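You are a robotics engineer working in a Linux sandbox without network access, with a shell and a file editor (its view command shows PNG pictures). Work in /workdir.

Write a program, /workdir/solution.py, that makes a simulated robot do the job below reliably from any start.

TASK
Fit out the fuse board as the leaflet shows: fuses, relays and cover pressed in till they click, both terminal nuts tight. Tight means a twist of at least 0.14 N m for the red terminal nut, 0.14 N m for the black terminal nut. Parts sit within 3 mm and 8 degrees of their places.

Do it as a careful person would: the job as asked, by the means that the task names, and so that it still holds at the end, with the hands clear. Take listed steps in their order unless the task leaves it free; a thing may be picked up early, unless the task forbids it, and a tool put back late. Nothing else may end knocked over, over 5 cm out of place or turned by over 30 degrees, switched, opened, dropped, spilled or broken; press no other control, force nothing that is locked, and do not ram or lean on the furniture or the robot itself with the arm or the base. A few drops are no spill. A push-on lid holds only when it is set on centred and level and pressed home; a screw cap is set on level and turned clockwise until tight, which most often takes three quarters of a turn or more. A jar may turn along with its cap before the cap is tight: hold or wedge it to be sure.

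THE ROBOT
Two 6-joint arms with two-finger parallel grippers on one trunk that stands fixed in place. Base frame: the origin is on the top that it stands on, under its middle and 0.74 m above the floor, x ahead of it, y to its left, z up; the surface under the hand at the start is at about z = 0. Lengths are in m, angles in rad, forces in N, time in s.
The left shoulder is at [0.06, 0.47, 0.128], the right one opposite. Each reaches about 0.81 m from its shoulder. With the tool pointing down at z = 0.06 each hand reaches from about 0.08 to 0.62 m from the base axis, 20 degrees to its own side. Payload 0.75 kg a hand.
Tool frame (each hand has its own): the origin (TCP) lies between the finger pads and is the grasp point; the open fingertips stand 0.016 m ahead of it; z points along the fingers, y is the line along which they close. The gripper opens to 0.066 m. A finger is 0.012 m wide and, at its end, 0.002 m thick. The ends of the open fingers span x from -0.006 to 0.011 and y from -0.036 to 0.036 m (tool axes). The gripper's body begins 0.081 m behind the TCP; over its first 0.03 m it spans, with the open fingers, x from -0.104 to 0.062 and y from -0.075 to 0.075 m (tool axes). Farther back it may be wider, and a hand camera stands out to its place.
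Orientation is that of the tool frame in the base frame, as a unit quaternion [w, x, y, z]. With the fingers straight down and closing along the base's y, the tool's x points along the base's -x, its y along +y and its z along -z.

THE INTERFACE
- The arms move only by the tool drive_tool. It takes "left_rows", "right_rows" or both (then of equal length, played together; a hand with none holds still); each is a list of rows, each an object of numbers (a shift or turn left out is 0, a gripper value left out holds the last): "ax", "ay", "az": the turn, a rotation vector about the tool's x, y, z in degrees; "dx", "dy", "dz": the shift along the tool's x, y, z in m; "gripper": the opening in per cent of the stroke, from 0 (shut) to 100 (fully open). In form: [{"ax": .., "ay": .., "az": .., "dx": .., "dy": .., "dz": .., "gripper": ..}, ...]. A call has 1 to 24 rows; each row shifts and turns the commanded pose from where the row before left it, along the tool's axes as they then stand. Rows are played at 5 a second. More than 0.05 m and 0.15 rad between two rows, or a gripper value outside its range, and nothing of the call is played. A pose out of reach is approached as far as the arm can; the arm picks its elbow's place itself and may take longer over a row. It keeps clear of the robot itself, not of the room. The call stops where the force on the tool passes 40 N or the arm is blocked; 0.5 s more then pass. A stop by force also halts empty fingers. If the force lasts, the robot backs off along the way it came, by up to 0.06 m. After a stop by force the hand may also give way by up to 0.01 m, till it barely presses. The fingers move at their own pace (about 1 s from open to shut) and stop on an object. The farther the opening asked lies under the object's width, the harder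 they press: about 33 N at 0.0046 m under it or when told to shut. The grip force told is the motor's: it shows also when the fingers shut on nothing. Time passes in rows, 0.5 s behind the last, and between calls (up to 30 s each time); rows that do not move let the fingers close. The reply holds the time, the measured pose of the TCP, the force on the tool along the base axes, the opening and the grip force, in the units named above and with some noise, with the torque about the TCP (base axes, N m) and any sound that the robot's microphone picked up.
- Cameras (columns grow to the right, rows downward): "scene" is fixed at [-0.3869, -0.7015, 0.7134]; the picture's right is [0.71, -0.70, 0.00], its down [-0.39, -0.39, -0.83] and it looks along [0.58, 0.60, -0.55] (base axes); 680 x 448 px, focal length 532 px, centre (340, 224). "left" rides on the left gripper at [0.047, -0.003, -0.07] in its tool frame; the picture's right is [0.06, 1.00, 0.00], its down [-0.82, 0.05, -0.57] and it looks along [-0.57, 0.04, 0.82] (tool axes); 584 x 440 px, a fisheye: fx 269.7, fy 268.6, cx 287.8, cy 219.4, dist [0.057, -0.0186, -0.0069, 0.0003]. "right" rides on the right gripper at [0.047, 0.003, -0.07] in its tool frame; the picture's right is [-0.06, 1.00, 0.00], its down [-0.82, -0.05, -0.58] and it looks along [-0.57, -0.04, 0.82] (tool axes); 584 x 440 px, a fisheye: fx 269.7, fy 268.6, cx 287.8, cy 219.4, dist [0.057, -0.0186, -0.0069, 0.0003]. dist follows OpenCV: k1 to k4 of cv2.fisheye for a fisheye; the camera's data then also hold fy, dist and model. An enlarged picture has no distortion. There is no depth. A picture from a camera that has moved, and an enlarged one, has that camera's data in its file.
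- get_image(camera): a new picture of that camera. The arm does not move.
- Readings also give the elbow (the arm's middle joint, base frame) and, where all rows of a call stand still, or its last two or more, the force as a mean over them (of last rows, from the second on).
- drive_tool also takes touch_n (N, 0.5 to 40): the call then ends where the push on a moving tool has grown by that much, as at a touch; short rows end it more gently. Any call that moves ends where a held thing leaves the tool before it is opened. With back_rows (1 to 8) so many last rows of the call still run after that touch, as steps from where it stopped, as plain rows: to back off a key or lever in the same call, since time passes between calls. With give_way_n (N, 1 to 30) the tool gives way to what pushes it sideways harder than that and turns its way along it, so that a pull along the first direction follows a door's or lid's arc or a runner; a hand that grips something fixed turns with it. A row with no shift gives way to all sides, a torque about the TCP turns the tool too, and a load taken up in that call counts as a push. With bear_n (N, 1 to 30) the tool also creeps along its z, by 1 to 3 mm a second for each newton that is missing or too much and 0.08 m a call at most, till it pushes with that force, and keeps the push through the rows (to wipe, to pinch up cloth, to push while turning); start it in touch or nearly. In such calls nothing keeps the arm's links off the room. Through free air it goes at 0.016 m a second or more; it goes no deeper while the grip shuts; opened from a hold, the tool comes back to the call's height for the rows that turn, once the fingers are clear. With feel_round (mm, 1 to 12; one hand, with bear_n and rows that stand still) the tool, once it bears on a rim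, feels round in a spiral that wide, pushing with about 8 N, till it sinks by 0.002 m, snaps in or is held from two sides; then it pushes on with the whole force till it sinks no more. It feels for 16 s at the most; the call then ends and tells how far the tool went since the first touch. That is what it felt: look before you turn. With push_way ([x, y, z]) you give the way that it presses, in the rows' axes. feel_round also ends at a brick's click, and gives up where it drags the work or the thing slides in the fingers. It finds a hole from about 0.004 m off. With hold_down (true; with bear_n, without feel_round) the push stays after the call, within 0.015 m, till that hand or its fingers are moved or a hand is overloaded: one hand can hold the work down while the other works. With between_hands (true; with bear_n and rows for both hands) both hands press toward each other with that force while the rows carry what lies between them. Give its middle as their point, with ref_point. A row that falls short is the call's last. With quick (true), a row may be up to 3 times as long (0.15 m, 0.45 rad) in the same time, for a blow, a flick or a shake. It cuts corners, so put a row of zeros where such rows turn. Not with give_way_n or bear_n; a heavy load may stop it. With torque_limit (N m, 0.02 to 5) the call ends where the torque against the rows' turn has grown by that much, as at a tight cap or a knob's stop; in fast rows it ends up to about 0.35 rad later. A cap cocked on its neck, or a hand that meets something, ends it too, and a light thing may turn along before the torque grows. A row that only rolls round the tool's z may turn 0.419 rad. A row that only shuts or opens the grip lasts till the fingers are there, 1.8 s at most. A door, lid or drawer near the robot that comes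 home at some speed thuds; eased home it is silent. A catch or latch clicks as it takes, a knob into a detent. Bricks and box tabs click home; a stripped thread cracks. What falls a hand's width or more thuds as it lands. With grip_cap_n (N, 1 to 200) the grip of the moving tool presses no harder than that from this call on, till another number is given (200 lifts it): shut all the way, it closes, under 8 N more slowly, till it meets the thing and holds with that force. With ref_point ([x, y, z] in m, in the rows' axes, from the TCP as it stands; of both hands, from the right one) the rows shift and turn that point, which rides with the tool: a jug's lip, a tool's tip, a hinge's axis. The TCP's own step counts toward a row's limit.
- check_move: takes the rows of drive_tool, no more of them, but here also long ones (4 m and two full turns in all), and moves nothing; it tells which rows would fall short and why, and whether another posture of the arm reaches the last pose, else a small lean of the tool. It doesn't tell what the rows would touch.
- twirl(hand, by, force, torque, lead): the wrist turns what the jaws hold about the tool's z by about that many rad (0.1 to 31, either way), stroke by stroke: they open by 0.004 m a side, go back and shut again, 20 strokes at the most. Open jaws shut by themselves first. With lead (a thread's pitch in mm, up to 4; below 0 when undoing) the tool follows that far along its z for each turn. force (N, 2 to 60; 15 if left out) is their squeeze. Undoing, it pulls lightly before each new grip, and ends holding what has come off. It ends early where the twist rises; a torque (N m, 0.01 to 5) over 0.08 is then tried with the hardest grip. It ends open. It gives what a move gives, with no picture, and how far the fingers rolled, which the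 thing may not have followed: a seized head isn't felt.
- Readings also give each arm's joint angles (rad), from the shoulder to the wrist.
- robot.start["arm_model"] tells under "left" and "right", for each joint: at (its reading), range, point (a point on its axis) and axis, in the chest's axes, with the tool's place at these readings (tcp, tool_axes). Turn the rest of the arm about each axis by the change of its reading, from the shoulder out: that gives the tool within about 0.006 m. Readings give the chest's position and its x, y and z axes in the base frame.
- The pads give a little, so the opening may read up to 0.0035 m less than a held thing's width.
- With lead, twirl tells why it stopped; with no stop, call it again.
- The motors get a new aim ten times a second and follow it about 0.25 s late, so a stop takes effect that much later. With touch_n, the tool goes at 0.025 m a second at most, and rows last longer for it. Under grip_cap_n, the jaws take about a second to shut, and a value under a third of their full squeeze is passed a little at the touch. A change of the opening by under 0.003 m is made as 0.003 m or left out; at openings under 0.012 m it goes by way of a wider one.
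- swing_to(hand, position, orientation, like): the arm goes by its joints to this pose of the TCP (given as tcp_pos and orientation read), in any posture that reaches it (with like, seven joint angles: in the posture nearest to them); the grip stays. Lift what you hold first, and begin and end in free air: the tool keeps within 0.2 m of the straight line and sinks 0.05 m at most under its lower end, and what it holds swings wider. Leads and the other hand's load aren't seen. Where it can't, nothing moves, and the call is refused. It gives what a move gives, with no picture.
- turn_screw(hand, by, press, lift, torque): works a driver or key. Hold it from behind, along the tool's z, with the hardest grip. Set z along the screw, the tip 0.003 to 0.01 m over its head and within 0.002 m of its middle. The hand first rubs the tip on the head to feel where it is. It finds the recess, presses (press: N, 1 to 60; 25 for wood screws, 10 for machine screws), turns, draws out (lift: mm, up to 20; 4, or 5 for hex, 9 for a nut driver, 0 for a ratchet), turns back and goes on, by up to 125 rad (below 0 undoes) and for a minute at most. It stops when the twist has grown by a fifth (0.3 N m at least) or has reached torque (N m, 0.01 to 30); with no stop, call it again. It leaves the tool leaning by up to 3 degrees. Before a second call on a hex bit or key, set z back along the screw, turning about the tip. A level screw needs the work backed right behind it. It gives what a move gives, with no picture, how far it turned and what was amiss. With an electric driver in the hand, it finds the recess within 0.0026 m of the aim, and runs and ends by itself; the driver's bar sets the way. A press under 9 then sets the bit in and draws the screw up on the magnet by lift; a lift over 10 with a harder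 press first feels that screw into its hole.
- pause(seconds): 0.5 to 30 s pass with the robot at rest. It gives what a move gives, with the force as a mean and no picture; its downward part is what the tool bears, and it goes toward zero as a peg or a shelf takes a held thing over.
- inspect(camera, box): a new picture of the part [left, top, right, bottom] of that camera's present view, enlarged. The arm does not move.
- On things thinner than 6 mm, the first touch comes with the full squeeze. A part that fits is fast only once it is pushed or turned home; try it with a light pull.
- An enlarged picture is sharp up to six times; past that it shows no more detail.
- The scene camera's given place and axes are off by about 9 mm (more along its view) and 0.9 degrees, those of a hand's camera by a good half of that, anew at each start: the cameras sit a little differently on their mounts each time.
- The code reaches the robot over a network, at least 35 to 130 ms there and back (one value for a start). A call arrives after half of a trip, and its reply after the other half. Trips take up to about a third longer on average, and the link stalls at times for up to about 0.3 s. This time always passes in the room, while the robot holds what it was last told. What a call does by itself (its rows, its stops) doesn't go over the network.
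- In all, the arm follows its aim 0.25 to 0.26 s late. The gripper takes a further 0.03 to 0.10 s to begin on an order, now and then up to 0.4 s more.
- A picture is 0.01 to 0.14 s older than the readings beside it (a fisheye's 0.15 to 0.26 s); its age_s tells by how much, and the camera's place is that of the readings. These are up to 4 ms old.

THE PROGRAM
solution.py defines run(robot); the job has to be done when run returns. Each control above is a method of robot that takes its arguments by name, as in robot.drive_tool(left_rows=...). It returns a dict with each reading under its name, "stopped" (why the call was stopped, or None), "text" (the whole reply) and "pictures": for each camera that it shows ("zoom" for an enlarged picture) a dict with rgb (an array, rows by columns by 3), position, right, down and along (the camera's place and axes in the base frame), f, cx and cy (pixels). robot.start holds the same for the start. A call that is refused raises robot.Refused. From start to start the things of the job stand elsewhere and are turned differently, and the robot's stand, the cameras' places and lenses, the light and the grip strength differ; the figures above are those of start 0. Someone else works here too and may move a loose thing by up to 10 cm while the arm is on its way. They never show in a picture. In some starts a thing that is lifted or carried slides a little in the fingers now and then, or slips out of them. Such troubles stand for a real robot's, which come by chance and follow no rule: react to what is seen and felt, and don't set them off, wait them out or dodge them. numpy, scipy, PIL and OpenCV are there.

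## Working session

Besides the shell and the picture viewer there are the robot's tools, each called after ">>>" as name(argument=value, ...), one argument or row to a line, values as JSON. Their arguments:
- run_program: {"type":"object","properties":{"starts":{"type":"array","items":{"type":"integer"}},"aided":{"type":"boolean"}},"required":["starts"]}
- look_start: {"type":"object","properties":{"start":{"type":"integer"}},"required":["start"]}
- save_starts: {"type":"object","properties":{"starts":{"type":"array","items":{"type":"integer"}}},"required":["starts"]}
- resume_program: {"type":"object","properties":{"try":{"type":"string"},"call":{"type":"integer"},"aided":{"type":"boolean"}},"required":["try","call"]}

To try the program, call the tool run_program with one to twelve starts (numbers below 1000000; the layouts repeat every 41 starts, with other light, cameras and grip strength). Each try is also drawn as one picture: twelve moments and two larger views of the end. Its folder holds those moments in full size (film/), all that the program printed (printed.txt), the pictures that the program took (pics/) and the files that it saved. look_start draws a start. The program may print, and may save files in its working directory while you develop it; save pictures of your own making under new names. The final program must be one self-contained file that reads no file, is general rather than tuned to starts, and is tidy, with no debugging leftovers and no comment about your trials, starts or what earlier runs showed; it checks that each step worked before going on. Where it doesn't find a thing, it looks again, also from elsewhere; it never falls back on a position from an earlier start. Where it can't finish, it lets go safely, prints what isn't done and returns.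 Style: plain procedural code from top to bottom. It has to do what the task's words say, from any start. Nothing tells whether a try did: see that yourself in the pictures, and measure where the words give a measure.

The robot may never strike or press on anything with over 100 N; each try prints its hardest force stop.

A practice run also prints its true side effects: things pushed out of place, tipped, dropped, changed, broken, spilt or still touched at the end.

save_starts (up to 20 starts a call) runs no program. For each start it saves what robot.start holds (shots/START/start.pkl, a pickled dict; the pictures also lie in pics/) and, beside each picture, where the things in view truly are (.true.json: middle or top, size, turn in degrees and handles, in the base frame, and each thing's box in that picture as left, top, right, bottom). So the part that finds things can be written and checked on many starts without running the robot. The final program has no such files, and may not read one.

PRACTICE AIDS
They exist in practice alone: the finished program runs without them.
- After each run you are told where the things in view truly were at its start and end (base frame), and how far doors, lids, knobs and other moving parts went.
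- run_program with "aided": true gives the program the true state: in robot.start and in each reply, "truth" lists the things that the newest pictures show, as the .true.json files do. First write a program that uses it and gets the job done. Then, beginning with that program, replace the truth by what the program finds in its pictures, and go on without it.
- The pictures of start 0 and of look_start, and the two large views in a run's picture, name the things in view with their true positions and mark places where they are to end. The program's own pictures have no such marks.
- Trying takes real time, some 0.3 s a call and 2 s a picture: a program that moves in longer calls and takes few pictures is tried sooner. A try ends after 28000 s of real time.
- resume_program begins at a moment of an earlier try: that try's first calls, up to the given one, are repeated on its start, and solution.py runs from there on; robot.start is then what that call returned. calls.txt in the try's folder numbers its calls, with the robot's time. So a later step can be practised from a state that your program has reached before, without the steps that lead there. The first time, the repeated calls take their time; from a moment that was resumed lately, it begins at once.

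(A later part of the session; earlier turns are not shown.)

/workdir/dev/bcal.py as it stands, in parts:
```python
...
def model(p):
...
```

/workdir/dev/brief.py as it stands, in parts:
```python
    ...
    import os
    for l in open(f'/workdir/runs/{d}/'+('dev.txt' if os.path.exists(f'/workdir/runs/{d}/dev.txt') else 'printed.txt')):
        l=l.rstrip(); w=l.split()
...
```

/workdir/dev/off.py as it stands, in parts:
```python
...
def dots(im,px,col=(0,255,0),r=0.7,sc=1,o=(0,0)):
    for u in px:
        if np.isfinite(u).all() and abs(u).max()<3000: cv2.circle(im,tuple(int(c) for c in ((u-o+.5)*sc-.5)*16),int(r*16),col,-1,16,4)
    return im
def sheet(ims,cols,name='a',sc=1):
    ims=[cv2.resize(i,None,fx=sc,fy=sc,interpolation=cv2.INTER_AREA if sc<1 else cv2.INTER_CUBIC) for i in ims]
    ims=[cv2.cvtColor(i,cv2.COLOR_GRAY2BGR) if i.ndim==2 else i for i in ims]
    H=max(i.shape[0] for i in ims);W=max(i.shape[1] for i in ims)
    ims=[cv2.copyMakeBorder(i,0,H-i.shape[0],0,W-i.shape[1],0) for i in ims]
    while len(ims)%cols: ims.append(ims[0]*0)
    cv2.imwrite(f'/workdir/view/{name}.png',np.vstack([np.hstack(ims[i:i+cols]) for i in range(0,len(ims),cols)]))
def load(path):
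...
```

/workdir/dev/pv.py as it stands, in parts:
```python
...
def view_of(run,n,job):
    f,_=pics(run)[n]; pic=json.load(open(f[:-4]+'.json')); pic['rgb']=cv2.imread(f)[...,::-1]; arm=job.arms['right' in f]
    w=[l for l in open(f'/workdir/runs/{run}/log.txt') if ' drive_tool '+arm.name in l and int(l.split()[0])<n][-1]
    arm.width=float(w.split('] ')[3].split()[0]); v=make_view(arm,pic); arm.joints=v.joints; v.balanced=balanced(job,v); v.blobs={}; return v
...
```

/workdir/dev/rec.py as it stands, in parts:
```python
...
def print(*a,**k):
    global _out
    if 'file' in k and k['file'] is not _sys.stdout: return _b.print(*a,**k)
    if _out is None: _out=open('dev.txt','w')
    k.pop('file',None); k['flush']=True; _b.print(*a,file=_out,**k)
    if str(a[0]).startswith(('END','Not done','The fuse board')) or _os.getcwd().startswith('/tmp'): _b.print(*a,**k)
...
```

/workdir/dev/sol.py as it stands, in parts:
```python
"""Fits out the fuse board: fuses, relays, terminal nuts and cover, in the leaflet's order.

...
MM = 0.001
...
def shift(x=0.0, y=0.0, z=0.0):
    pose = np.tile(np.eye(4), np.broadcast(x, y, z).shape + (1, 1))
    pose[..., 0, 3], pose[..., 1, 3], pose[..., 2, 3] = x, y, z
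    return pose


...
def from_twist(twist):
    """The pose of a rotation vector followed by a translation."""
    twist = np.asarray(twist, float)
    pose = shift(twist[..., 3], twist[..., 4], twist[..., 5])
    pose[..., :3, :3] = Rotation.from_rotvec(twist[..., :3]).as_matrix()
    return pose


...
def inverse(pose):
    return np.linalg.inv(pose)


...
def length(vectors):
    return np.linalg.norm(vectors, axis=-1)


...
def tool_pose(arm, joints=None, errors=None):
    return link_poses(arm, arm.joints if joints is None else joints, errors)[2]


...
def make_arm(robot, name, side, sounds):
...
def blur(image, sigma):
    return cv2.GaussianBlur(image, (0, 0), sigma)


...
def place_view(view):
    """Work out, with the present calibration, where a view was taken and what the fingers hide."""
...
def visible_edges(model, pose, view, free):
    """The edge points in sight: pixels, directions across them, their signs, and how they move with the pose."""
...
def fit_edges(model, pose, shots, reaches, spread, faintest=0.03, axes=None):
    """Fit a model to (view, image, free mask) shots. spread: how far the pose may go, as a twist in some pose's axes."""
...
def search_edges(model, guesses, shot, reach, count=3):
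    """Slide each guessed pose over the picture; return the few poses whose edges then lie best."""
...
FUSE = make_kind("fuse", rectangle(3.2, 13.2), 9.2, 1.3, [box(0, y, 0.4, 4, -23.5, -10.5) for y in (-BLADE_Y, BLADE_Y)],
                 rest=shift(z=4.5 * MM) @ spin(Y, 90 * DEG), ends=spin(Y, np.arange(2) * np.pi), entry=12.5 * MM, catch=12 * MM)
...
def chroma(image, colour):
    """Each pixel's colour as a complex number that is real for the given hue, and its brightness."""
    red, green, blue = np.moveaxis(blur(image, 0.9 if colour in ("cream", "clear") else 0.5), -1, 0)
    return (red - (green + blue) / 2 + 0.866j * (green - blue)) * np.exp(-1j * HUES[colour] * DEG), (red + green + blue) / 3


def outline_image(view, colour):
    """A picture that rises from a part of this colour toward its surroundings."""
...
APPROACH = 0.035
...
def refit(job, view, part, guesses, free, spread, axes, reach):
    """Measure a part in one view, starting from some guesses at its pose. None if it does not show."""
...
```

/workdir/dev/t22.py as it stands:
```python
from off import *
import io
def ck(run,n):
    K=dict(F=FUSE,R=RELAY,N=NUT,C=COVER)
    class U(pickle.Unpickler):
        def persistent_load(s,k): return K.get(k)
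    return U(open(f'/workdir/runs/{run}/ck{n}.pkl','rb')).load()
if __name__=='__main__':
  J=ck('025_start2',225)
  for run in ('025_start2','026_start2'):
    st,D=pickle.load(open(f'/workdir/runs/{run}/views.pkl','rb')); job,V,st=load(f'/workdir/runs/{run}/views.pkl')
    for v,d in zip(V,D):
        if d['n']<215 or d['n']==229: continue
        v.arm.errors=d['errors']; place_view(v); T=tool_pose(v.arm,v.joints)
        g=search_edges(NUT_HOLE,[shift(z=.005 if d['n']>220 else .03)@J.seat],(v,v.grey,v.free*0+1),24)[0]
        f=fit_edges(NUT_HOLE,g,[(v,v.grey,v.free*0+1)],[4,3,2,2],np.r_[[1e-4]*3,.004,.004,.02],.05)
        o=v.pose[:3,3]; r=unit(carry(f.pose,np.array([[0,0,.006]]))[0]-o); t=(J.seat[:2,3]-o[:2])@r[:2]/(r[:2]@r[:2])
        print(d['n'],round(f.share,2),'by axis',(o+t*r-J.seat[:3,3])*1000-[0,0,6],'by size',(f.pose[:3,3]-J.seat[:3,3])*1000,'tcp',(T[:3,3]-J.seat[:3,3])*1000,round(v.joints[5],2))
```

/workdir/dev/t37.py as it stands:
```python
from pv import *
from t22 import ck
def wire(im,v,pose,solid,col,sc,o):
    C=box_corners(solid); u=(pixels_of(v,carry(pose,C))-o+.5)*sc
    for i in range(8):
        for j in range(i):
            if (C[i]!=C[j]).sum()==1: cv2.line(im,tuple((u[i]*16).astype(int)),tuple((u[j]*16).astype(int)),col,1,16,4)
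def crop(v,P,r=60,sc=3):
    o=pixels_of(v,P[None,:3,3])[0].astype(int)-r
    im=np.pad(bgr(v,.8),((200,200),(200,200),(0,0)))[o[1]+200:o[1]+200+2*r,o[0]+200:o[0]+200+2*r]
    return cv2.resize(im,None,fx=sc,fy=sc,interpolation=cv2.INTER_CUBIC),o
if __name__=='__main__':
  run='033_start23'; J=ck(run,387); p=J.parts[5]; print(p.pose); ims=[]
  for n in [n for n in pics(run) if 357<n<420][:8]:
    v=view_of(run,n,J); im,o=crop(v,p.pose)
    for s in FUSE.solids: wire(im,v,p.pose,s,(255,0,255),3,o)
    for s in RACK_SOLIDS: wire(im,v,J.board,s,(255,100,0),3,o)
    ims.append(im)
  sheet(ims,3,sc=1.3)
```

View /workdir/view/a.png

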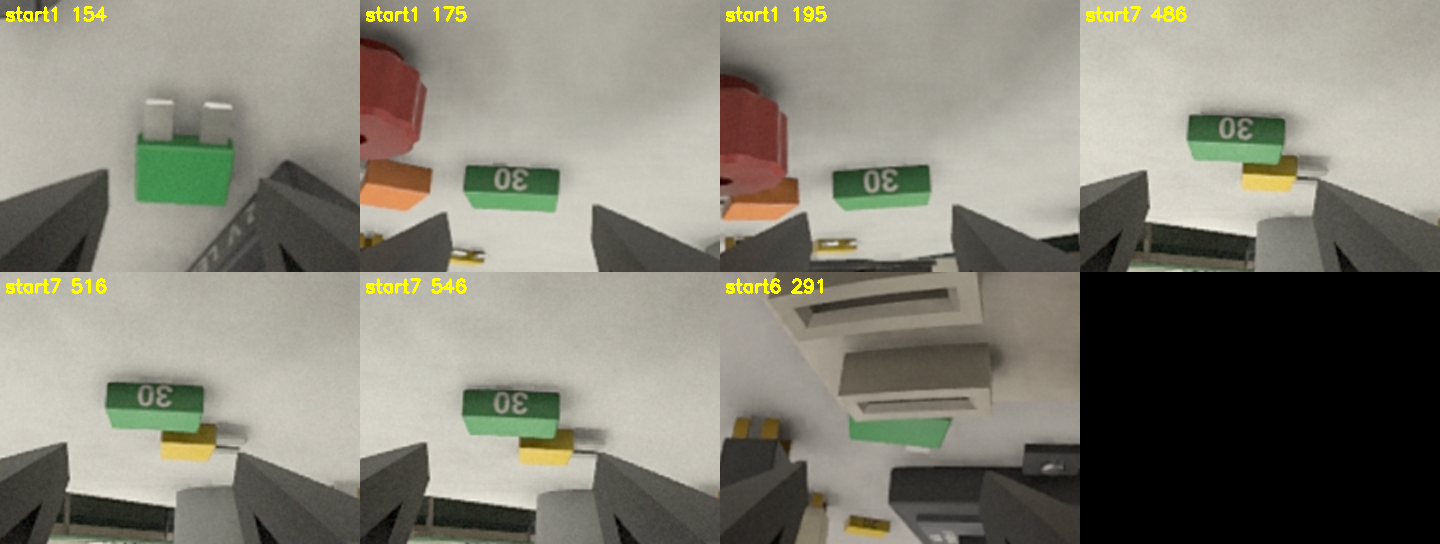

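```bash
cd /workdir/dev; cat off.py; cat > t47.py <<'E'
from t37 import *
ims=[]
for run,n,c,k in (('037_start1',175,175,3),('037_start1',195,195,3),('037_start7',486,486,5),('037_start7',546,546,5)):
    J=ck(run,c); p=J.parts[k]; v=view_of(run,n,J)
    im,o=crop(v,p.pose,50,4); img=outline_image(v,p.colour); print(img.min(),np.median(img))
    f=refit(J,v,p,[p.pose],v.free,np.r_[0.01,0.01,0.04,0.003,0.003,0.002],np.eye(4),24); print(f and f.share)
    coarse=v,np.maximum(img,-.25),v.free
    for g in [p.pose,*search_edges(FUSE.model,[p.pose],coarse,24)]:
        f=fit_edges(FUSE.model,g,[coarse],[5,4,3,2,2],np.r_[0.01,0.01,0.04,0.003,0.003,0.002],.05,np.eye(4)); f2=fit_edges(FUSE.model,f.pose,[(v,img,v.free)],[2.5,2,1.5],np.r_[0.01,0.01,0.04,0.003,0.003,0.002],.05,np.eye(4)); print('  ',f.share,f2.share,(f2.pose-p.pose)[:3,3]*1000)
    e=visible_edges(FUSE.model,f2.pose,v,v.free); dots(im,e.pixels,(0,0,255),1.5,4,o); dots(im,visible_edges(FUSE.model,p.pose,v,v.free).pixels,(255,0,255),1.5,4,o); ims.append(im)
    g=np.pad(np.clip(200+img*250,0,255).astype(np.uint8),200)[o[1]+200:o[1]+300,o[0]+200:o[0]+300]; ims.append(cv2.cvtColor(cv2.resize(g,None,fx=4,fy=4),cv2.COLOR_GRAY2BGR))
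sheet(ims,4)
E
python3 t47.py
```

```text
import os; os.environ['OMP_NUM_THREADS']='1'; os.environ['OPENBLAS_NUM_THREADS']='1'
import sys; sys.path.insert(0,'/workdir/dev')
import pickle,time,glob
import sol
from sol import *
np.set_printoptions(precision=2,suppress=True,linewidth=200)
def unpack(job,d):
    arm=job.arms[d['arm']=='right']; rgb=d['rgb'].astype(np.float32)
    v=Record(arm=arm,joints=d['joints'],width=d['width'],lens=d['lens'],rgb=rgb,grey=blur(np.log(rgb.mean(2)+12),0.7)); place_view(v); return v
def bgr(v,g=0.7): return np.ascontiguousarray((255*(v.rgb[:,:,::-1]/255)**g).astype(np.uint8))
def dots(im,px,col=(0,255,0),r=0.7,sc=1,o=(0,0)):
    for u in px:
        if np.isfinite(u).all() and abs(u).max()<3000: cv2.circle(im,tuple(int(c) for c in ((u-o+.5)*sc-.5)*16),int(r*16),col,-1,16,4)
    return im
def sheet(ims,cols,name='a',sc=1):
    ims=[cv2.resize(i,None,fx=sc,fy=sc,interpolation=cv2.INTER_AREA if sc<1 else cv2.INTER_CUBIC) for i in ims]
    ims=[cv2.cvtColor(i,cv2.COLOR_GRAY2BGR) if i.ndim==2 else i for i in ims]
    H=max(i.shape[0] for i in ims);W=max(i.shape[1] for i in ims)
    ims=[cv2.copyMakeBorder(i,0,H-i.shape[0],0,W-i.shape[1],0) for i in ims]
    while len(ims)%cols: ims.append(ims[0]*0)
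    cv2.imwrite(f'/workdir/view/{name}.png',np.vstack([np.hstack(ims[i:i+cols]) for i in range(0,len(ims),cols)]))
def load(path):
    st,D=pickle.load(open(path,'rb'))
    if len(st['pictures'])<3:
        for p in sorted(glob.glob('/workdir/runs/*_'+path.split('/')[-2].split('_')[1]+'/views.pkl')):
            st=pickle.load(open(p,'rb'))[0]
            if len(st['pictures'])==3: break
    robot=Record(start=st)
    job=Record(arms=[make_arm(robot,'left',1,[]),make_arm(robot,'right',-1,[])],parts=[],sightings=[],views=[],fixtures={},board_place=np.zeros(3),random=np.random.default_rng(0))
    V=[unpack(job,d) for d in D]
    for v,d in zip(V,D): v.tag=d.get('tag')
    return job,V,st
-0.56390923 0.001246949
None
   0.36 0.36 [-2.38  0.07 -2.33]
   0.24 0.32 [-1.95 -0.78 -4.35]
-0.5570233 0.0
None
   0.4 0.4 [-0.73 -3.5  -1.05]
   0.44 0.4 [-0.87 -3.51 -1.19]
-0.49463767 0.0
None
   0.36 0.36 [-0.89 -0.39  0.29]
   0.32 0.36 [-0.82 -0.36  0.4 ]
-0.499624 0.0
None
   0.24 0.24 [-1.   -0.76  0.  ]
   0.2 0.16 [-0.66 -0.59  0.97]
```

View /workdir/view/a.png

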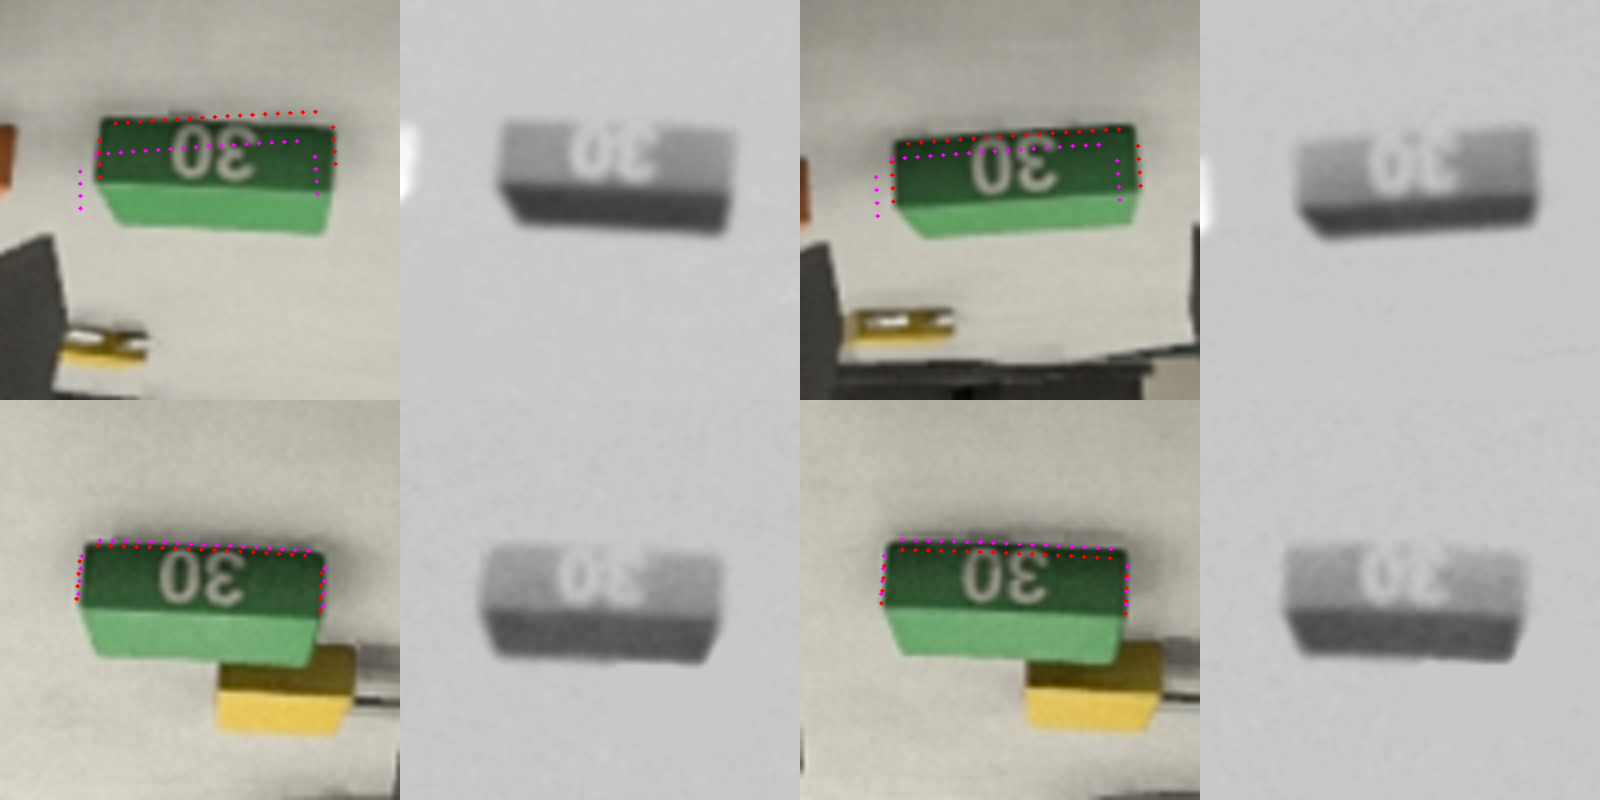

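```bash
cd /workdir/dev; cat > t48.py <<'E'
"""collect pick_up close-ups and in-hand views"""
from t37 import *
import re
KN={'fuse':'FUSE','relay':'RELAY','terminal':'NUT','cover':'COVER'}
out=[]
for d in sorted(glob.glob('/workdir/runs/03[0-9]_start*')):
    run=d.split('/')[-1]
    if not os.path.exists(d+'/views.pkl'): continue
    f=d+'/dev.txt' if os.path.exists(d+'/dev.txt') else d+'/printed.txt'
    st,D=pickle.load(open(d+'/views.pkl','rb'))
    if len(st['pictures'])<3: continue
    job,_,_=load(d+'/views.pkl') if 0 else (None,0,0)
    robot=Record(start=st); arms={n:make_arm(robot,n,s,[]) for n,s in(('left',1),('right',-1))}
    for a in arms.values(): a.robot=None
    for l in open(f):
        w=l.split()
        if not w: continue
        if w[0]=='CK': J=ck(run,int(w[1]))
        if w[0]=='PART': col,kind=w[2],KN[w[3]]
        if w[0]=='exam' and 'array' in l: pos=np.array(eval(l.split('array(')[1].split(')')[0]))*MM
        if w[0]=='pick':
            n=int(w[1].split('@')[0]); g=from_twist(np.array([float(x) for x in l.split('[')[1].split(']')[0].split()])/np.repeat([57.3,1000],3))
            v=[v for v in D if v['n']>n and v['tag']=='pick_up'][:1]
            if not v or v[0]['held'] or v[0]['n']>n+25: continue
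            v=v[0]; a=Record(**vars(arms[v['arm']])); a.errors=v['errors']; P=tool_pose(a,v['joints'])@shift(z=APPROACH)@inverse(g)
            if length(P[:3,3]-pos)>.008: continue
            P[:3,3]=pos; out.append(dict(run=run,v=v,arm=a,pose=P,colour=col,kind=kind,board=J.board,inhand=False))
    for v in D:
        if v['held']:
            a=Record(**vars(arms[v['arm']])); a.errors=v['errors']
            out.append(dict(run=run,v=v,arm=a,pose=tool_pose(a,v['joints'])@v['in_hand'],colour=v['held'][0],kind=KN[v['held'][1].split()[0]],board=J.board,inhand=True))
pickle.dump(out,open('/tmp/close.pkl','wb')); print(sum(not o['inhand'] for o in out),len(out))
E
python3 t48.py
cat > t49.py <<'E'
from t37 import *
D=pickle.load(open('/tmp/close.pkl','rb'))
def mk(o):
    d=o['v']; rgb=d['rgb'].astype(np.float32); v=Record(arm=o['arm'],joints=d['joints'],width=d['width'],lens=d['lens'],rgb=rgb,grey=blur(np.log(rgb.mean(2)+12),0.7)); place_view(v); return v
old=sol.outline_image
def variant(k,close):
    def f(view,colour):
        if colour in('black','cream','clear'): return old(view,colour)
        tint,level=chroma(view.balanced,colour); own=tint.real-np.minimum(np.abs(tint.imag),np.maximum(tint.real,0))
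        im=(-1.5*own*(k+.7)/(k+level)).astype(np.float32)
        return cv2.morphologyEx(im,cv2.MORPH_OPEN,cv2.getStructuringElement(cv2.MORPH_ELLIPSE,(close,close))) if close else im
    return f
if __name__=='__main__':
  S=[o for o in D if not o['inhand'] and o['kind']=='FUSE']; V=[mk(o) for o in S]; R={}
  for name,k,c,gr in(('old',1e3,0,.4),('close',1e3,7,.4),('norm',.3,7,.4),('graze',1e3,7,.15),('both',.3,7,.15),('both0',.3,7,0)):
    sol.outline_image=variant(k,c); FUSE.model.grazing=gr; r=[]
    for o,v in zip(S,V):
        f=refit(Record(board=o['board']),v,Record(kind=FUSE,colour=o['colour']),[o['pose']],v.free,np.r_[0.01,0.01,0.04,0.003,0.003,0.002],np.eye(4),24)
        r.append([0,0,0,0] if f is None else [f.share,*(f.pose-o['pose'])[:3,3]*1000])
    r=R[name]=np.array(r); print(name,len(r),'fail',(r[:,0]==0).sum(),'pct',np.percentile(r[:,0],[10,20,30,50,80]),'move rms',np.sqrt((r[r[:,0]>0,1:]**2).mean(0)))
  for i,o in enumerate(S):
    if min(R[k][i,0] for k in('close','both'))<.6: print(o['run'],o['v']['n'],o['colour'],*[R[k][i] for k in('old','close','both')])
E
python3 t49.py
```

```text
165 596
old 139 fail 9 pct [0.55 0.68 0.76 0.89 1.  ] move rms [1.2  1.15 1.41]
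close 139 fail 11 pct [0.52 0.68 0.77 0.89 1.  ] move rms [1.08 1.06 1.38]
norm 139 fail 1 pct [0.66 0.76 0.8  0.92 1.  ] move rms [1.44 1.58 1.58]
graze 139 fail 0 pct [0.68 0.73 0.77 0.85 0.97] move rms [1.18 1.06 1.6 ]
both 139 fail 1 pct [0.67 0.74 0.8  0.91 0.97] move rms [1.35 1.49 1.71]
both0 139 fail 1 pct [0.67 0.74 0.81 0.91 0.97] move rms [1.35 1.48 1.71]
030_start10 188 green [ 0.48 -0.37 -1.83  0.2 ] [ 0.52 -0.23 -2.04 -0.08] [ 0.86 -0.2  -3.34 -1.  ]
030_start10 247 green [ 0.52  0.12 -0.78  0.57] [ 0.52  0.17 -0.56  0.73] [ 0.85  0.41 -3.13 -0.7 ]
030_start10 304 green [ 0.48 -0.18 -2.03 -0.14] [ 0.52 -0.07 -2.94 -0.44] [ 0.86  0.01 -2.53 -0.53]
030_start10 398 green [0. 0. 0. 0.] [0. 0. 0. 0.] [ 0.85 -1.66 -2.41 -1.34]
030_start10 456 green [ 0.44 -0.9  -1.7  -0.55] [0. 0. 0. 0.] [ 0.91 -1.34 -3.05 -1.43]
030_start13 143 green [ 0.56  0.47 -1.13  1.21] [ 0.56  0.48 -0.96  1.14] [0.92 0.84 0.88 0.21]
034_start23 236 green [ 0.61 -3.08 -5.05 -0.93] [ 0.56 -0.85 -1.98  0.93] [ 0.64 -4.53 -6.75 -2.19]
034_start37 48 blue [ 0.95 -0.82  0.37 -3.77] [ 0.95 -0.84  0.38 -3.81] [ 0.59 -1.61  0.61 -5.01]
035_start23 264 green [ 0.56 -4.83 -3.34 -4.44] [ 0.56 -4.34 -2.96 -3.95] [ 0.62 -1.16 -0.46 -1.18]
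035_start23 375 green [ 0.83 -1.52  1.68 -1.12] [ 0.83 -1.53  1.68 -1.13] [ 0.59 -1.31  1.54 -1.06]
035_start29 104 yellow [ 0.55  1.57 -1.7   5.  ] [ 0.54  1.78 -1.75  4.59] [ 0.67  0.98 -1.29 -0.9 ]
037_start6 291 green [ 0.58  1.76 -0.62 -0.25] [ 0.58  1.75 -0.67 -0.26] [ 0.58  1.76 -0.78 -0.53]
037_start7 272 yellow [ 0.43 -0.72  2.37  0.01] [ 0.45 -0.72  2.24 -0.01] [0. 0. 0. 0.]
037_start7 414 green [ 0.72 -5.17 -2.93  3.13] [0. 0. 0. 0.] [ 0.71 -2.11 -1.32 -1.05]
037_start7 486 green [0. 0. 0. 0.] [0. 0. 0. 0.] [ 0.86 -1.57 -1.6  -0.33]
037_start7 501 green [0. 0. 0. 0.] [0. 0. 0. 0.] [ 0.91 -1.63 -1.78 -0.34]
037_start7 516 green [0. 0. 0. 0.] [0. 0. 0. 0.] [ 0.91 -1.55 -1.53 -0.3 ]
037_start7 531 green [0. 0. 0. 0.] [0. 0. 0. 0.] [ 0.86 -1.71 -1.74 -0.28]
037_start7 546 green [0. 0. 0. 0.] [0. 0. 0. 0.] [ 0.91 -1.09 -1.17 -0.19]
037_start7 561 green [0. 0. 0. 0.] [0. 0. 0. 0.] [ 0.91 -0.9  -1.76 -0.56]
037_start7 576 green [0. 0. 0. 0.] [0. 0. 0. 0.] [ 0.94 -1.51 -2.12 -0.6 ]
037_start7 591 green [0. 0. 0. 0.] [0. 0. 0. 0.] [ 0.92 -1.32 -1.69 -0.34]
```

```bash
cd /workdir/dev; cat > t50.py <<'E'
from t49 import *
def variant(gain,close):
    def f(view,colour):
        im=old(view,colour)*(gain if colour=='green' else 1)
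        return cv2.morphologyEx(im,cv2.MORPH_OPEN,cv2.getStructuringElement(cv2.MORPH_ELLIPSE,(close,close))) if close else im
    return f
S=[o for o in D if not o['inhand'] and o['kind']=='FUSE']; V=[mk(o) for o in S]; R={}
for name,k,c,gr in(('old',1,0,.4),('gain',1.6,0,.4),('graze',1,0,.15),('gain graze',1.6,0,.15),('gain graze close',1.6,7,.15),('gain graze0 close',1.6,7,0)):
    sol.outline_image=variant(k,c); FUSE.model.grazing=gr; r=[]
    for o,v in zip(S,V):
        f=refit(Record(board=o['board']),v,Record(kind=FUSE,colour=o['colour']),[o['pose']],v.free,np.r_[0.01,0.01,0.04,0.003,0.003,0.002],np.eye(4),24)
        r.append([0,0,0,0] if f is None else [f.share,*(f.pose-o['pose'])[:3,3]@tool_pose(v.arm,v.joints)[:3,:3]*1000])
    r=R[name]=np.array(r); print(name,len(r),'fail',(r[:,0]==0).sum(),'pct',np.percentile(r[:,0],[2,10,20,30,50,80]),'move',r[r[:,0]>0,1:].mean(0),r[r[:,0]>0,1:].std(0))
S=[o for o in D if o['inhand'] and o['kind']=='FUSE' and o['v']['width']>.02]; V=[mk(o) for o in S]
for name,k,c,gr in(('old',1,0,.4),('gain',1.6,0,.4),('gain close',1.6,7,.4),('gain graze close',1.6,7,.15)):
    sol.outline_image=variant(k,c); FUSE.model.grazing=gr; r=[]; H=[]
    for o,v in zip(S,V):
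        T=tool_pose(v.arm,v.joints)
        f=refit(Record(board=o['board']),v,Record(kind=FUSE,colour=o['colour']),[o['pose']],v.free*0+1,np.r_[0.01,0.004,0.01,0.004,0.0005,0.004],T,12)
        r.append([0,0,0,0] if f is None else [f.share,*(inverse(o['pose'])@f.pose)[:3,3]*1000])
    r=R[name]=np.array(r); print(name,len(r),'fail',(r[:,0]<.55).sum(),'pct',np.percentile(r[:,0],[2,10,20,30,50,80]),'move',np.median(r[r[:,0]>0.55,1:],0),np.percentile(abs(r[r[:,0]>0.55,1:]),80,axis=0))
E
python3 t50.py
```

```text
old 139 fail 9 pct [0.   0.55 0.68 0.77 0.89 1.  ] move [-0.12 -0.08  0.79] [1.2  0.77 1.41]
gain 139 fail 0 pct [0.56 0.68 0.71 0.79 0.9  1.  ] move [-0.05 -0.06  0.65] [1.04 0.74 1.25]
graze 139 fail 0 pct [0.57 0.67 0.73 0.79 0.85 0.97] move [-0.1  -0.07  0.98] [0.99 0.74 1.67]
gain graze 139 fail 0 pct [0.57 0.68 0.77 0.82 0.88 0.97] move [-0.06 -0.06  0.86] [0.97 0.73 1.34]
gain graze close 139 fail 0 pct [0.58 0.68 0.75 0.82 0.88 0.97] move [-0.07 -0.06  0.87] [0.96 0.73 1.29]
gain graze0 close 139 fail 0 pct [0.58 0.68 0.75 0.82 0.88 0.97] move [-0.09 -0.06  0.89] [0.96 0.73 1.29]
old 347 fail 20 pct [0.   0.64 0.76 0.86 0.96 1.  ] move [0.02 0.   0.13] [0.68 0.16 0.96]
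gain 347 fail 11 pct [0.   0.71 0.83 0.88 0.96 1.  ] move [ 0.02 -0.    0.14] [0.7  0.15 0.97]
gain close 347 fail 14 pct [0.   0.71 0.81 0.88 0.96 1.  ] move [ 0.02 -0.    0.12] [0.67 0.15 0.98]
gain graze close 347 fail 25 pct [0.38 0.61 0.76 0.8  0.85 0.95] move [ 0.01 -0.01  0.13] [0.69 0.14 1.02]
```

```bash
cd /workdir/runs; python3 - <<'E'
import glob,re,os
for d in sorted(glob.glob('03[0-9]_start*')):
    f=d+'/dev.txt' if os.path.exists(d+'/dev.txt') else d+'/printed.txt'
    if not os.path.exists(d+'/log.txt') or '033' in d: continue
    L={int(l.split()[0]):l for l in open(d+'/log.txt')}; T=open(f).read().split('\n'); o=[]
    for i,l in enumerate(T):
        if l.startswith('PART'): kind=l.split()[3]
        if 'crept' in l and kind=='fuse':
            n=int(l.split()[1].split('@')[0]); v=[float(x) for x in l.split('[')[1].split(']')[0].split()]
            if v[5]>15: continue
            F=eval(re.findall(r'\[[^\]]*\]',L[n].split('}')[1])[1]); nx=T[i+1]
            dt=float(nx.split()[1].split('@')[1])-float(l.split()[1].split('@')[1])
            o.append(f"{L[n].split()[3][0]} h{v[5]:.1f} x{v[3]:.1f} F{F[2]:.0f} {nx.split()[0][0]}{dt:.0f}")
    print(d,' | '.join(o))
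E
```

```text
030_start10 l h9.8 x-0.7 F1 f11 | l h10.2 x0.6 F1 f12 | r h9.8 x-0.3 F5 f6 | l h5.4 x1.4 F-2 p6 | l h7.7 x-0.4 F-0 p6 | l h9.2 x2.2 F0 f19 | l h3.8 x-0.3 F-2 p5 | l h5.4 x-0.8 F-0 p6 | l h4.8 x-2.3 F-1 p5 | l h7.4 x0.2 F-0 p5 | l h8.0 x-1.1 F-0 p6 | l h12.6 x2.4 F3 f13 | l h9.6 x0.3 F4 f9 | l h12.5 x1.5 F6 f8 | l h6.4 x-0.3 F-0 p6 | l h6.1 x-0.3 F-2 p6 | l h4.1 x-1.5 F0 p5 | l h9.6 x1.3 F3 f10 | l h9.5 x1.1 F2 f10 | l h9.8 x1.0 F3 f16
030_start13 l h13.2 x0.4 F5 f6 | l h13.1 x1.2 F1 f2 | l h10.6 x0.9 F3 f8 | r h6.5 x-1.1 F-1 p6 | r h6.5 x-0.0 F-1 p6 | r h6.9 x-0.8 F1 p6 | r h9.8 x0.2 F0 f5 | l h9.6 x0.5 F2 f11 | r h6.2 x0.4 F-2 p6 | r h7.8 x1.1 F-0 p5 | r h9.1 x-0.4 F0 f19 | r h9.8 x-2.2 F2 f4 | r h7.1 x0.2 F-1 p5 | r h5.5 x-1.0 F-1 p6 | r h9.5 x-0.4 F-0 f19 | r h7.7 x-1.4 F-1 p5 | r h7.9 x0.2 F0 p5 | r h7.2 x0.4 F1 p6 | r h11.3 x-1.2 F3 f7 | l h9.8 x-1.1 F3 f12 | l h10.8 x-1.4 F5 f5
030_start3 l h9.3 x1.0 F2 f16 | l h9.9 x-0.9 F3 f14 | l h6.5 x-1.4 F-1 p4 | l h9.2 x1.1 F2 f11 | l h8.6 x-0.2 F-0 p3 | l h6.6 x0.4 F2 p4 | l h9.4 x1.0 F0 f10 | l h8.2 x1.3 F2 p5
030_start4 
031_start3 
034_start23 l h8.7 x0.6 F3 p4 | r h10.5 x1.0 F2 f13 | l h8.9 x-0.4 F2 p5 | l h8.9 x0.7 F5 p3
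034_start36 l h9.8 x-0.4 F2 f10 | l h8.5 x1.1 F0 p4 | r h10.0 x0.5 F0 f5
034_start37 l h11.2 x0.2 F2 f9 | r h8.7 x-0.7 F5 p4 | l h12.9 x1.2 F4 f5
035_start14 l h8.7 x0.3 F-1 p4
035_start23 l h9.6 x1.9 F0 f9 | l h8.8 x-0.6 F4 p3
035_start29 l h9.5 x0.3 F1 f11 | l h9.7 x1.8 F1 f17 | l h8.7 x1.0 F2 p4
036_start14 l h9.3 x1.0 F3 f9 | l h11.2 x-1.0 F-1 f11
036_start23 l h8.2 x0.6 F4 p4 | l h9.3 x0.5 F6 f11 | l h8.3 x0.2 F3 p4
037_start1 l h9.1 x-1.3 F1 f18 | r h11.1 x-0.9 F3 f5 | l h10.6 x1.4 F2 f13 | r h8.8 x-1.1 F3 p4 | l h9.5 x1.6 F1 f18
037_start6 r h7.0 x-0.6 F-0 p4 | l h10.3 x-1.9 F2 f15 | l h9.4 x0.6 F2 f10 | l h10.1 x0.7 F-1 f18 | l h10.0 x0.7 F0 f15 | l h11.4 x-2.8 F2 f3 | r h9.9 x-1.4 F5 f14 | l h9.6 x-0.9 F0 f19 | r h8.6 x-0.2 F-1 p3
037_start7 r h8.5 x-0.7 F4 p5 | l h9.9 x0.6 F1 f9 | r h10.7 x-0.3 F3 f5 | l h11.4 x0.7 F1 f3 | l h8.6 x-0.7 F2 p7 | l h9.4 x0.3 F3 f11 | l h3.2 x0.7 F-3 p5 | l h6.7 x-1.1 F-1 p6 | l h5.7 x0.6 F1 p6 | l h8.8 x0.7 F2 p4 | l h9.1 x0.1 F3 f14 | l h9.6 x0.2 F4 f10
```

```bash
cd /workdir/dev; python3 pv.py -z 037_start7 414-462; sed -n '/^PART 5.*312/,/^PART 5.*471/p' ../runs/037_start7/dev.txt | cut -c1-130; awk '$1>=414 && $1<=462' ../runs/037_start7/log.txt | grep -v "check_move\|get_image" | sed 's/drive_tool//; s/<fit_part//; s/<g//g; s/{.*}//' | cut -c1-150
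```

```text
PART 5 green fuse 312@558
  exam 320@566 (array([182.94, 315.64,   4.5 ]), 'zaxis', array([ 0.5 , -0.87, -0.  ]), 'sure', 0.16)
  stage [-110.41  -29.58 -110.41  125.    200.      4.5 ] cpu 2
  pick 383@566 left cost 3.6 [-137.9     0.    115.71   12.78   -0.      9.87] 0.041
    inhand 392@587 0.95 [-0.1  -0.01  0.17  0.02  0.16 -1.88]
    refit [-0.25  0.01  0.   -0.74  0.19  0.55] w 0.0279
    inhand 395@591 0.98 [-0.03  0.01 -0.14 -2.18 -0.09 -0.24]
  exam 407@603 (array([124.97, 200.22,   5.66]), 'zaxis', array([0.86, 0.49, 0.14]), 'sure', 0.15)
  pick 410@603 left cost 4.4 [  -0.   -144.01   -0.     12.6     0.     12.23] 0.041
    inhand 421@621 0.8 [-0.1  18.7   0.76 -5.   -0.31  0.75]
    refit [ 1.73 -1.66  0.36  4.06 -0.03 -5.02] w 0.0277
    inhand 425@630 1.0 [ 0.72 -5.53  0.07 -5.01  0.57  3.78]
    inhand 427@632 0.92 [ 0.01 -0.    0.12  0.01  0.02  0.02]
    board [-0.06  0.31 -0.18]
    lined 430@636 [-0.12  0.26  0.04  0.06 -0.16 15.43] 5 
    crept 431@638 [ 0.16 -0.16 -0.02  0.65 -0.32  3.21] 5 
    pressed 436@643 [ 0.35 -0.83  0.05  5.28 -0.82 -5.1 ] 5 
    crept 437@647 [ 0.27 -1.12  0.12  6.49 -0.71 25.01] 5 
    inhand 438@647 0.64 [ 0.52 -2.09  0.05  3.89  0.76 -1.15]
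    inhand 440@648 0.68 [-0.02 -0.   -0.18 -0.24 -0.01 -0.07]
    board [-0.48  0.21 -0.2 ]
    lined 442@651 [-0.01 -0.36 -0.03  0.35 -0.01 14.81] 5 
    crept 443@653 [ 0.19  0.12 -0.24 -1.14  0.7   6.7 ] 5 
    pressed 448@659 [  1.13  -1.56   0.11   8.29   1.02 -13.53] 5 
    crept 449@663 [ 1.17 -1.39  0.16  8.82  0.41 27.56] 5 
    inhand 450@663 0.96 [-1.02  0.38 -0.54  0.36 -0.81  3.44]
    inhand 452@664 0.96 [-0.03 -0.   -0.28 -0.01  0.02 -0.47]
    board [-0.41  0.24 -0.04]
    lined 454@667 [-0.17  0.05 -0.28 -0.4  -0.07 15.32] 5 
    crept 455@669 [ 0.03 -0.06  0.41  0.63  0.67  5.73] 5 
    pressed 460@675 [-0.87 -0.5  -1.3   1.79  1.88 -2.71] 5 
    crept 461@678 [-1.12 -0.76 -1.2   1.49  2.89 28.  ] 5 
Setback with the green fuse: it does not go in.
  RECOVER 461@678
    inhand 466@690 0.68 [ 0.   -0.   -0.23 -0.05 -0.12 -0.23]
CK 471 
PART 5 green fuse 471@698
415 614.5  left glide<pick_up<fetch  [0.1402, 0.2021, 0.0471] [-0.5, 1.3, 1.1] [0.04, 0.05, -0.13] 0.0409 []
416 615.8  left glide<pick_up<fetch  [0.1334, 0.1993, 0.0374] [0.3, 1.4, -2.2] [-0.04, 0.07, -0.02] 0.0409 []
417 617.0  left glide<pick_up<fetch  [0.1303, 0.1947, 0.0345] [-1.7, -0.6, 1.7] [0.01, -0.05, -0.09] 0.0409 []
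418 618.2  left glide<pick_up<fetch  [0.1299, 0.1958, 0.0336] [0.8, -0.5, -1.1] [-0.02, 0.17, -0.05] 0.0409 []
419 619.3  left set_fingers<pick_up<fetch  [0.1301, 0.1958, 0.0336] [1.0, -0.7, -0.5] [-0.06, 0.11, -0.07] 0.0277 []
420 621.1  left glide<pick_up<fetch  [0.1274, 0.1985, 0.0737] [-3.2, 0.9, -1.7] [-0.02, -0.1, 0.12] 0.0277 []
423 627.1  left travel<put_in  [0.2679, 0.0732, 0.1396] [-3.6, 6.1, -0.3] [0.02, 0.16, -0.11] 0.0277 []
424 629.7  left travel<put_in  [0.2928, 0.0429, 0.0986] [-0.4, 0.2, -0.3] [0.12, 0.09, -0.17] 0.0277 []
426 631.8  left glide<line_up<put_in  [0.2896, 0.0491, 0.0826] [0.7, -0.9, -0.4] [0.13, 0.01, -0.07] 0.0277 []
428 633.2  left glide<line_up<put_in  [0.2889, 0.0471, 0.0815] [1.8, -4.1, 1.1] [0.14, 0.1, -0.05] 0.0277 []
429 634.5  left glide<line_up<put_in  [0.2879, 0.0481, 0.0794] [-2.6, 3.6, -0.6] [-0.14, -0.14, 0.07] 0.0277 []
430 635.7  left glide<line_up<put_in  [0.289, 0.0485, 0.0795] [-2.4, 2.4, -1.1] [-0.13, -0.08, 0.06] 0.0277 []
431 637.6  left creep<put_in  [0.2894, 0.0489, 0.0675] [0.6, -0.3, -2.7] [0.01, -0.02, -0.01] 0.0277 []
432 639.2  left press_home<put_in  [0.2894, 0.0488, 0.065] [0.2, -1.8, 8.0] [-0.29, 0.0, 0.08] 0.0277 []
433 640.2  left press_home<put_in  [0.2899, 0.0493, 0.0644] [2.7, -4.6, 15.4] [-0.26, -0.12, 0.1] 0.0277 []
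434 641.3  left press_home<put_in  [0.2899, 0.053, 0.0599] [2.5, -2.0, 19.9] [-0.13, -0.1, -0.06] 0.0279 []
435 642.3  left press_home<put_in  [0.29, 0.0534, 0.0593] [3.7, -1.5, 24.5] [-0.32, 0.02, -0.01] 0.0279 []
436 643.4  left press_home<put_in  [0.2899, 0.0533, 0.0594] [0.9, 1.4, 6.0] [0.03, 0.35, -0.03] 0.0279 []
437 646.8  left creep<put_in  [0.289, 0.0546, 0.0895] [-1.2, 1.1, -3.0] [-0.08, -0.15, 0.04] 0.0279 []
439 648.5  left glide<line_up<put_in  [0.2914, 0.0444, 0.0837] [2.6, -5.2, 0.3] [0.15, 0.02, -0.1] 0.0279 []
441 650.0  left glide<line_up<put_in  [0.2882, 0.0461, 0.0787] [1.0, -0.1, 0.4] [0.1, 0.06, -0.08] 0.0279 []
442 651.2  left glide<line_up<put_in  [0.2894, 0.0454, 0.0797] [0.2, 0.6, -1.0] [0.16, 0.06, -0.06] 0.0279 []
443 652.9  left creep<put_in  [0.2891, 0.0439, 0.0716] [0.8, -1.0, -1.0] [-0.04, -0.08, 0.02] 0.0279 []
444 654.5  left press_home<put_in  [0.2896, 0.0428, 0.0706] [1.4, 0.9, 15.7] [-0.15, 0.29, -0.1] 0.0279 []
445 655.6  left press_home<put_in  [0.2895, 0.0434, 0.0701] [-2.9, 3.1, 19.0] [-0.35, -0.17, 0.07] 0.0279 []
446 656.6  left press_home<put_in  [0.2889, 0.0528, 0.0519] [1.9, 0.8, 11.2] [0.08, -0.22, 0.0] 0.0279 []
447 657.6  left press_home<put_in  [0.2889, 0.0528, 0.0518] [0.6, 1.1, 16.7] [-0.35, -0.02, -0.05] 0.0277 []
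448 658.7  left press_home<put_in  [0.2889, 0.0527, 0.0519] [1.7, -1.9, -0.4] [0.12, 0.11, -0.11] 0.0277 []
449 662.8  left creep<put_in  [0.2885, 0.0534, 0.0929] [-0.5, 0.3, -0.9] [0.1, -0.02, -0.09] 0.0277 []
451 664.4  left glide<line_up<put_in  [0.2895, 0.0446, 0.0793] [0.7, 0.3, 0.0] [0.14, 0.02, -0.07] 0.0277 []
453 666.0  left glide<line_up<put_in  [0.2895, 0.0453, 0.0774] [-1.7, 2.4, -2.1] [-0.08, -0.12, 0.04] 0.0277 []
454 667.2  left glide<line_up<put_in  [0.2888, 0.0442, 0.0776] [1.2, -1.0, 0.2] [0.06, 0.04, -0.04] 0.0277 []
455 669.1  left creep<put_in  [0.2881, 0.0452, 0.068] [-1.7, 3.0, 0.8] [0.1, 0.02, -0.06] 0.0277 []
456 670.5  left press_home<put_in  [0.2877, 0.0457, 0.0606] [1.3, -2.2, 6.4] [-0.03, -0.26, 0.02] 0.0277 []
457 671.6  left press_home<put_in  [0.2878, 0.046, 0.0603] [3.0, -5.5, 11.4] [0.14, -0.36, -0.09] 0.0277 []
458 672.6  left press_home<put_in  [0.2877, 0.0464, 0.0599] [4.0, -7.6, 17.4] [0.38, -0.28, -0.19] 0.0277 []
459 673.6  left press_home<put_in  [0.2877, 0.0469, 0.0593] [3.3, -5.1, 21.0] [0.22, -0.46, -0.12] 0.0277 []
460 674.9  left press_home<put_in  [0.2873, 0.0463, 0.0596] [1.2, -1.4, 0.9] [0.2, 0.07, -0.1] 0.0277 []
461 678.1  left creep<put_in  [0.2855, 0.0462, 0.0902] [-0.8, -1.1, -0.7] [0.08, 0.02, -0.09] 0.0277 []
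462 681.2  left creep<free_hands  [0.2835, 0.047, 0.1193] [0.1, 0.4, -0.9] [-0.01, 0.0, -0.02] 0.0277 []
```

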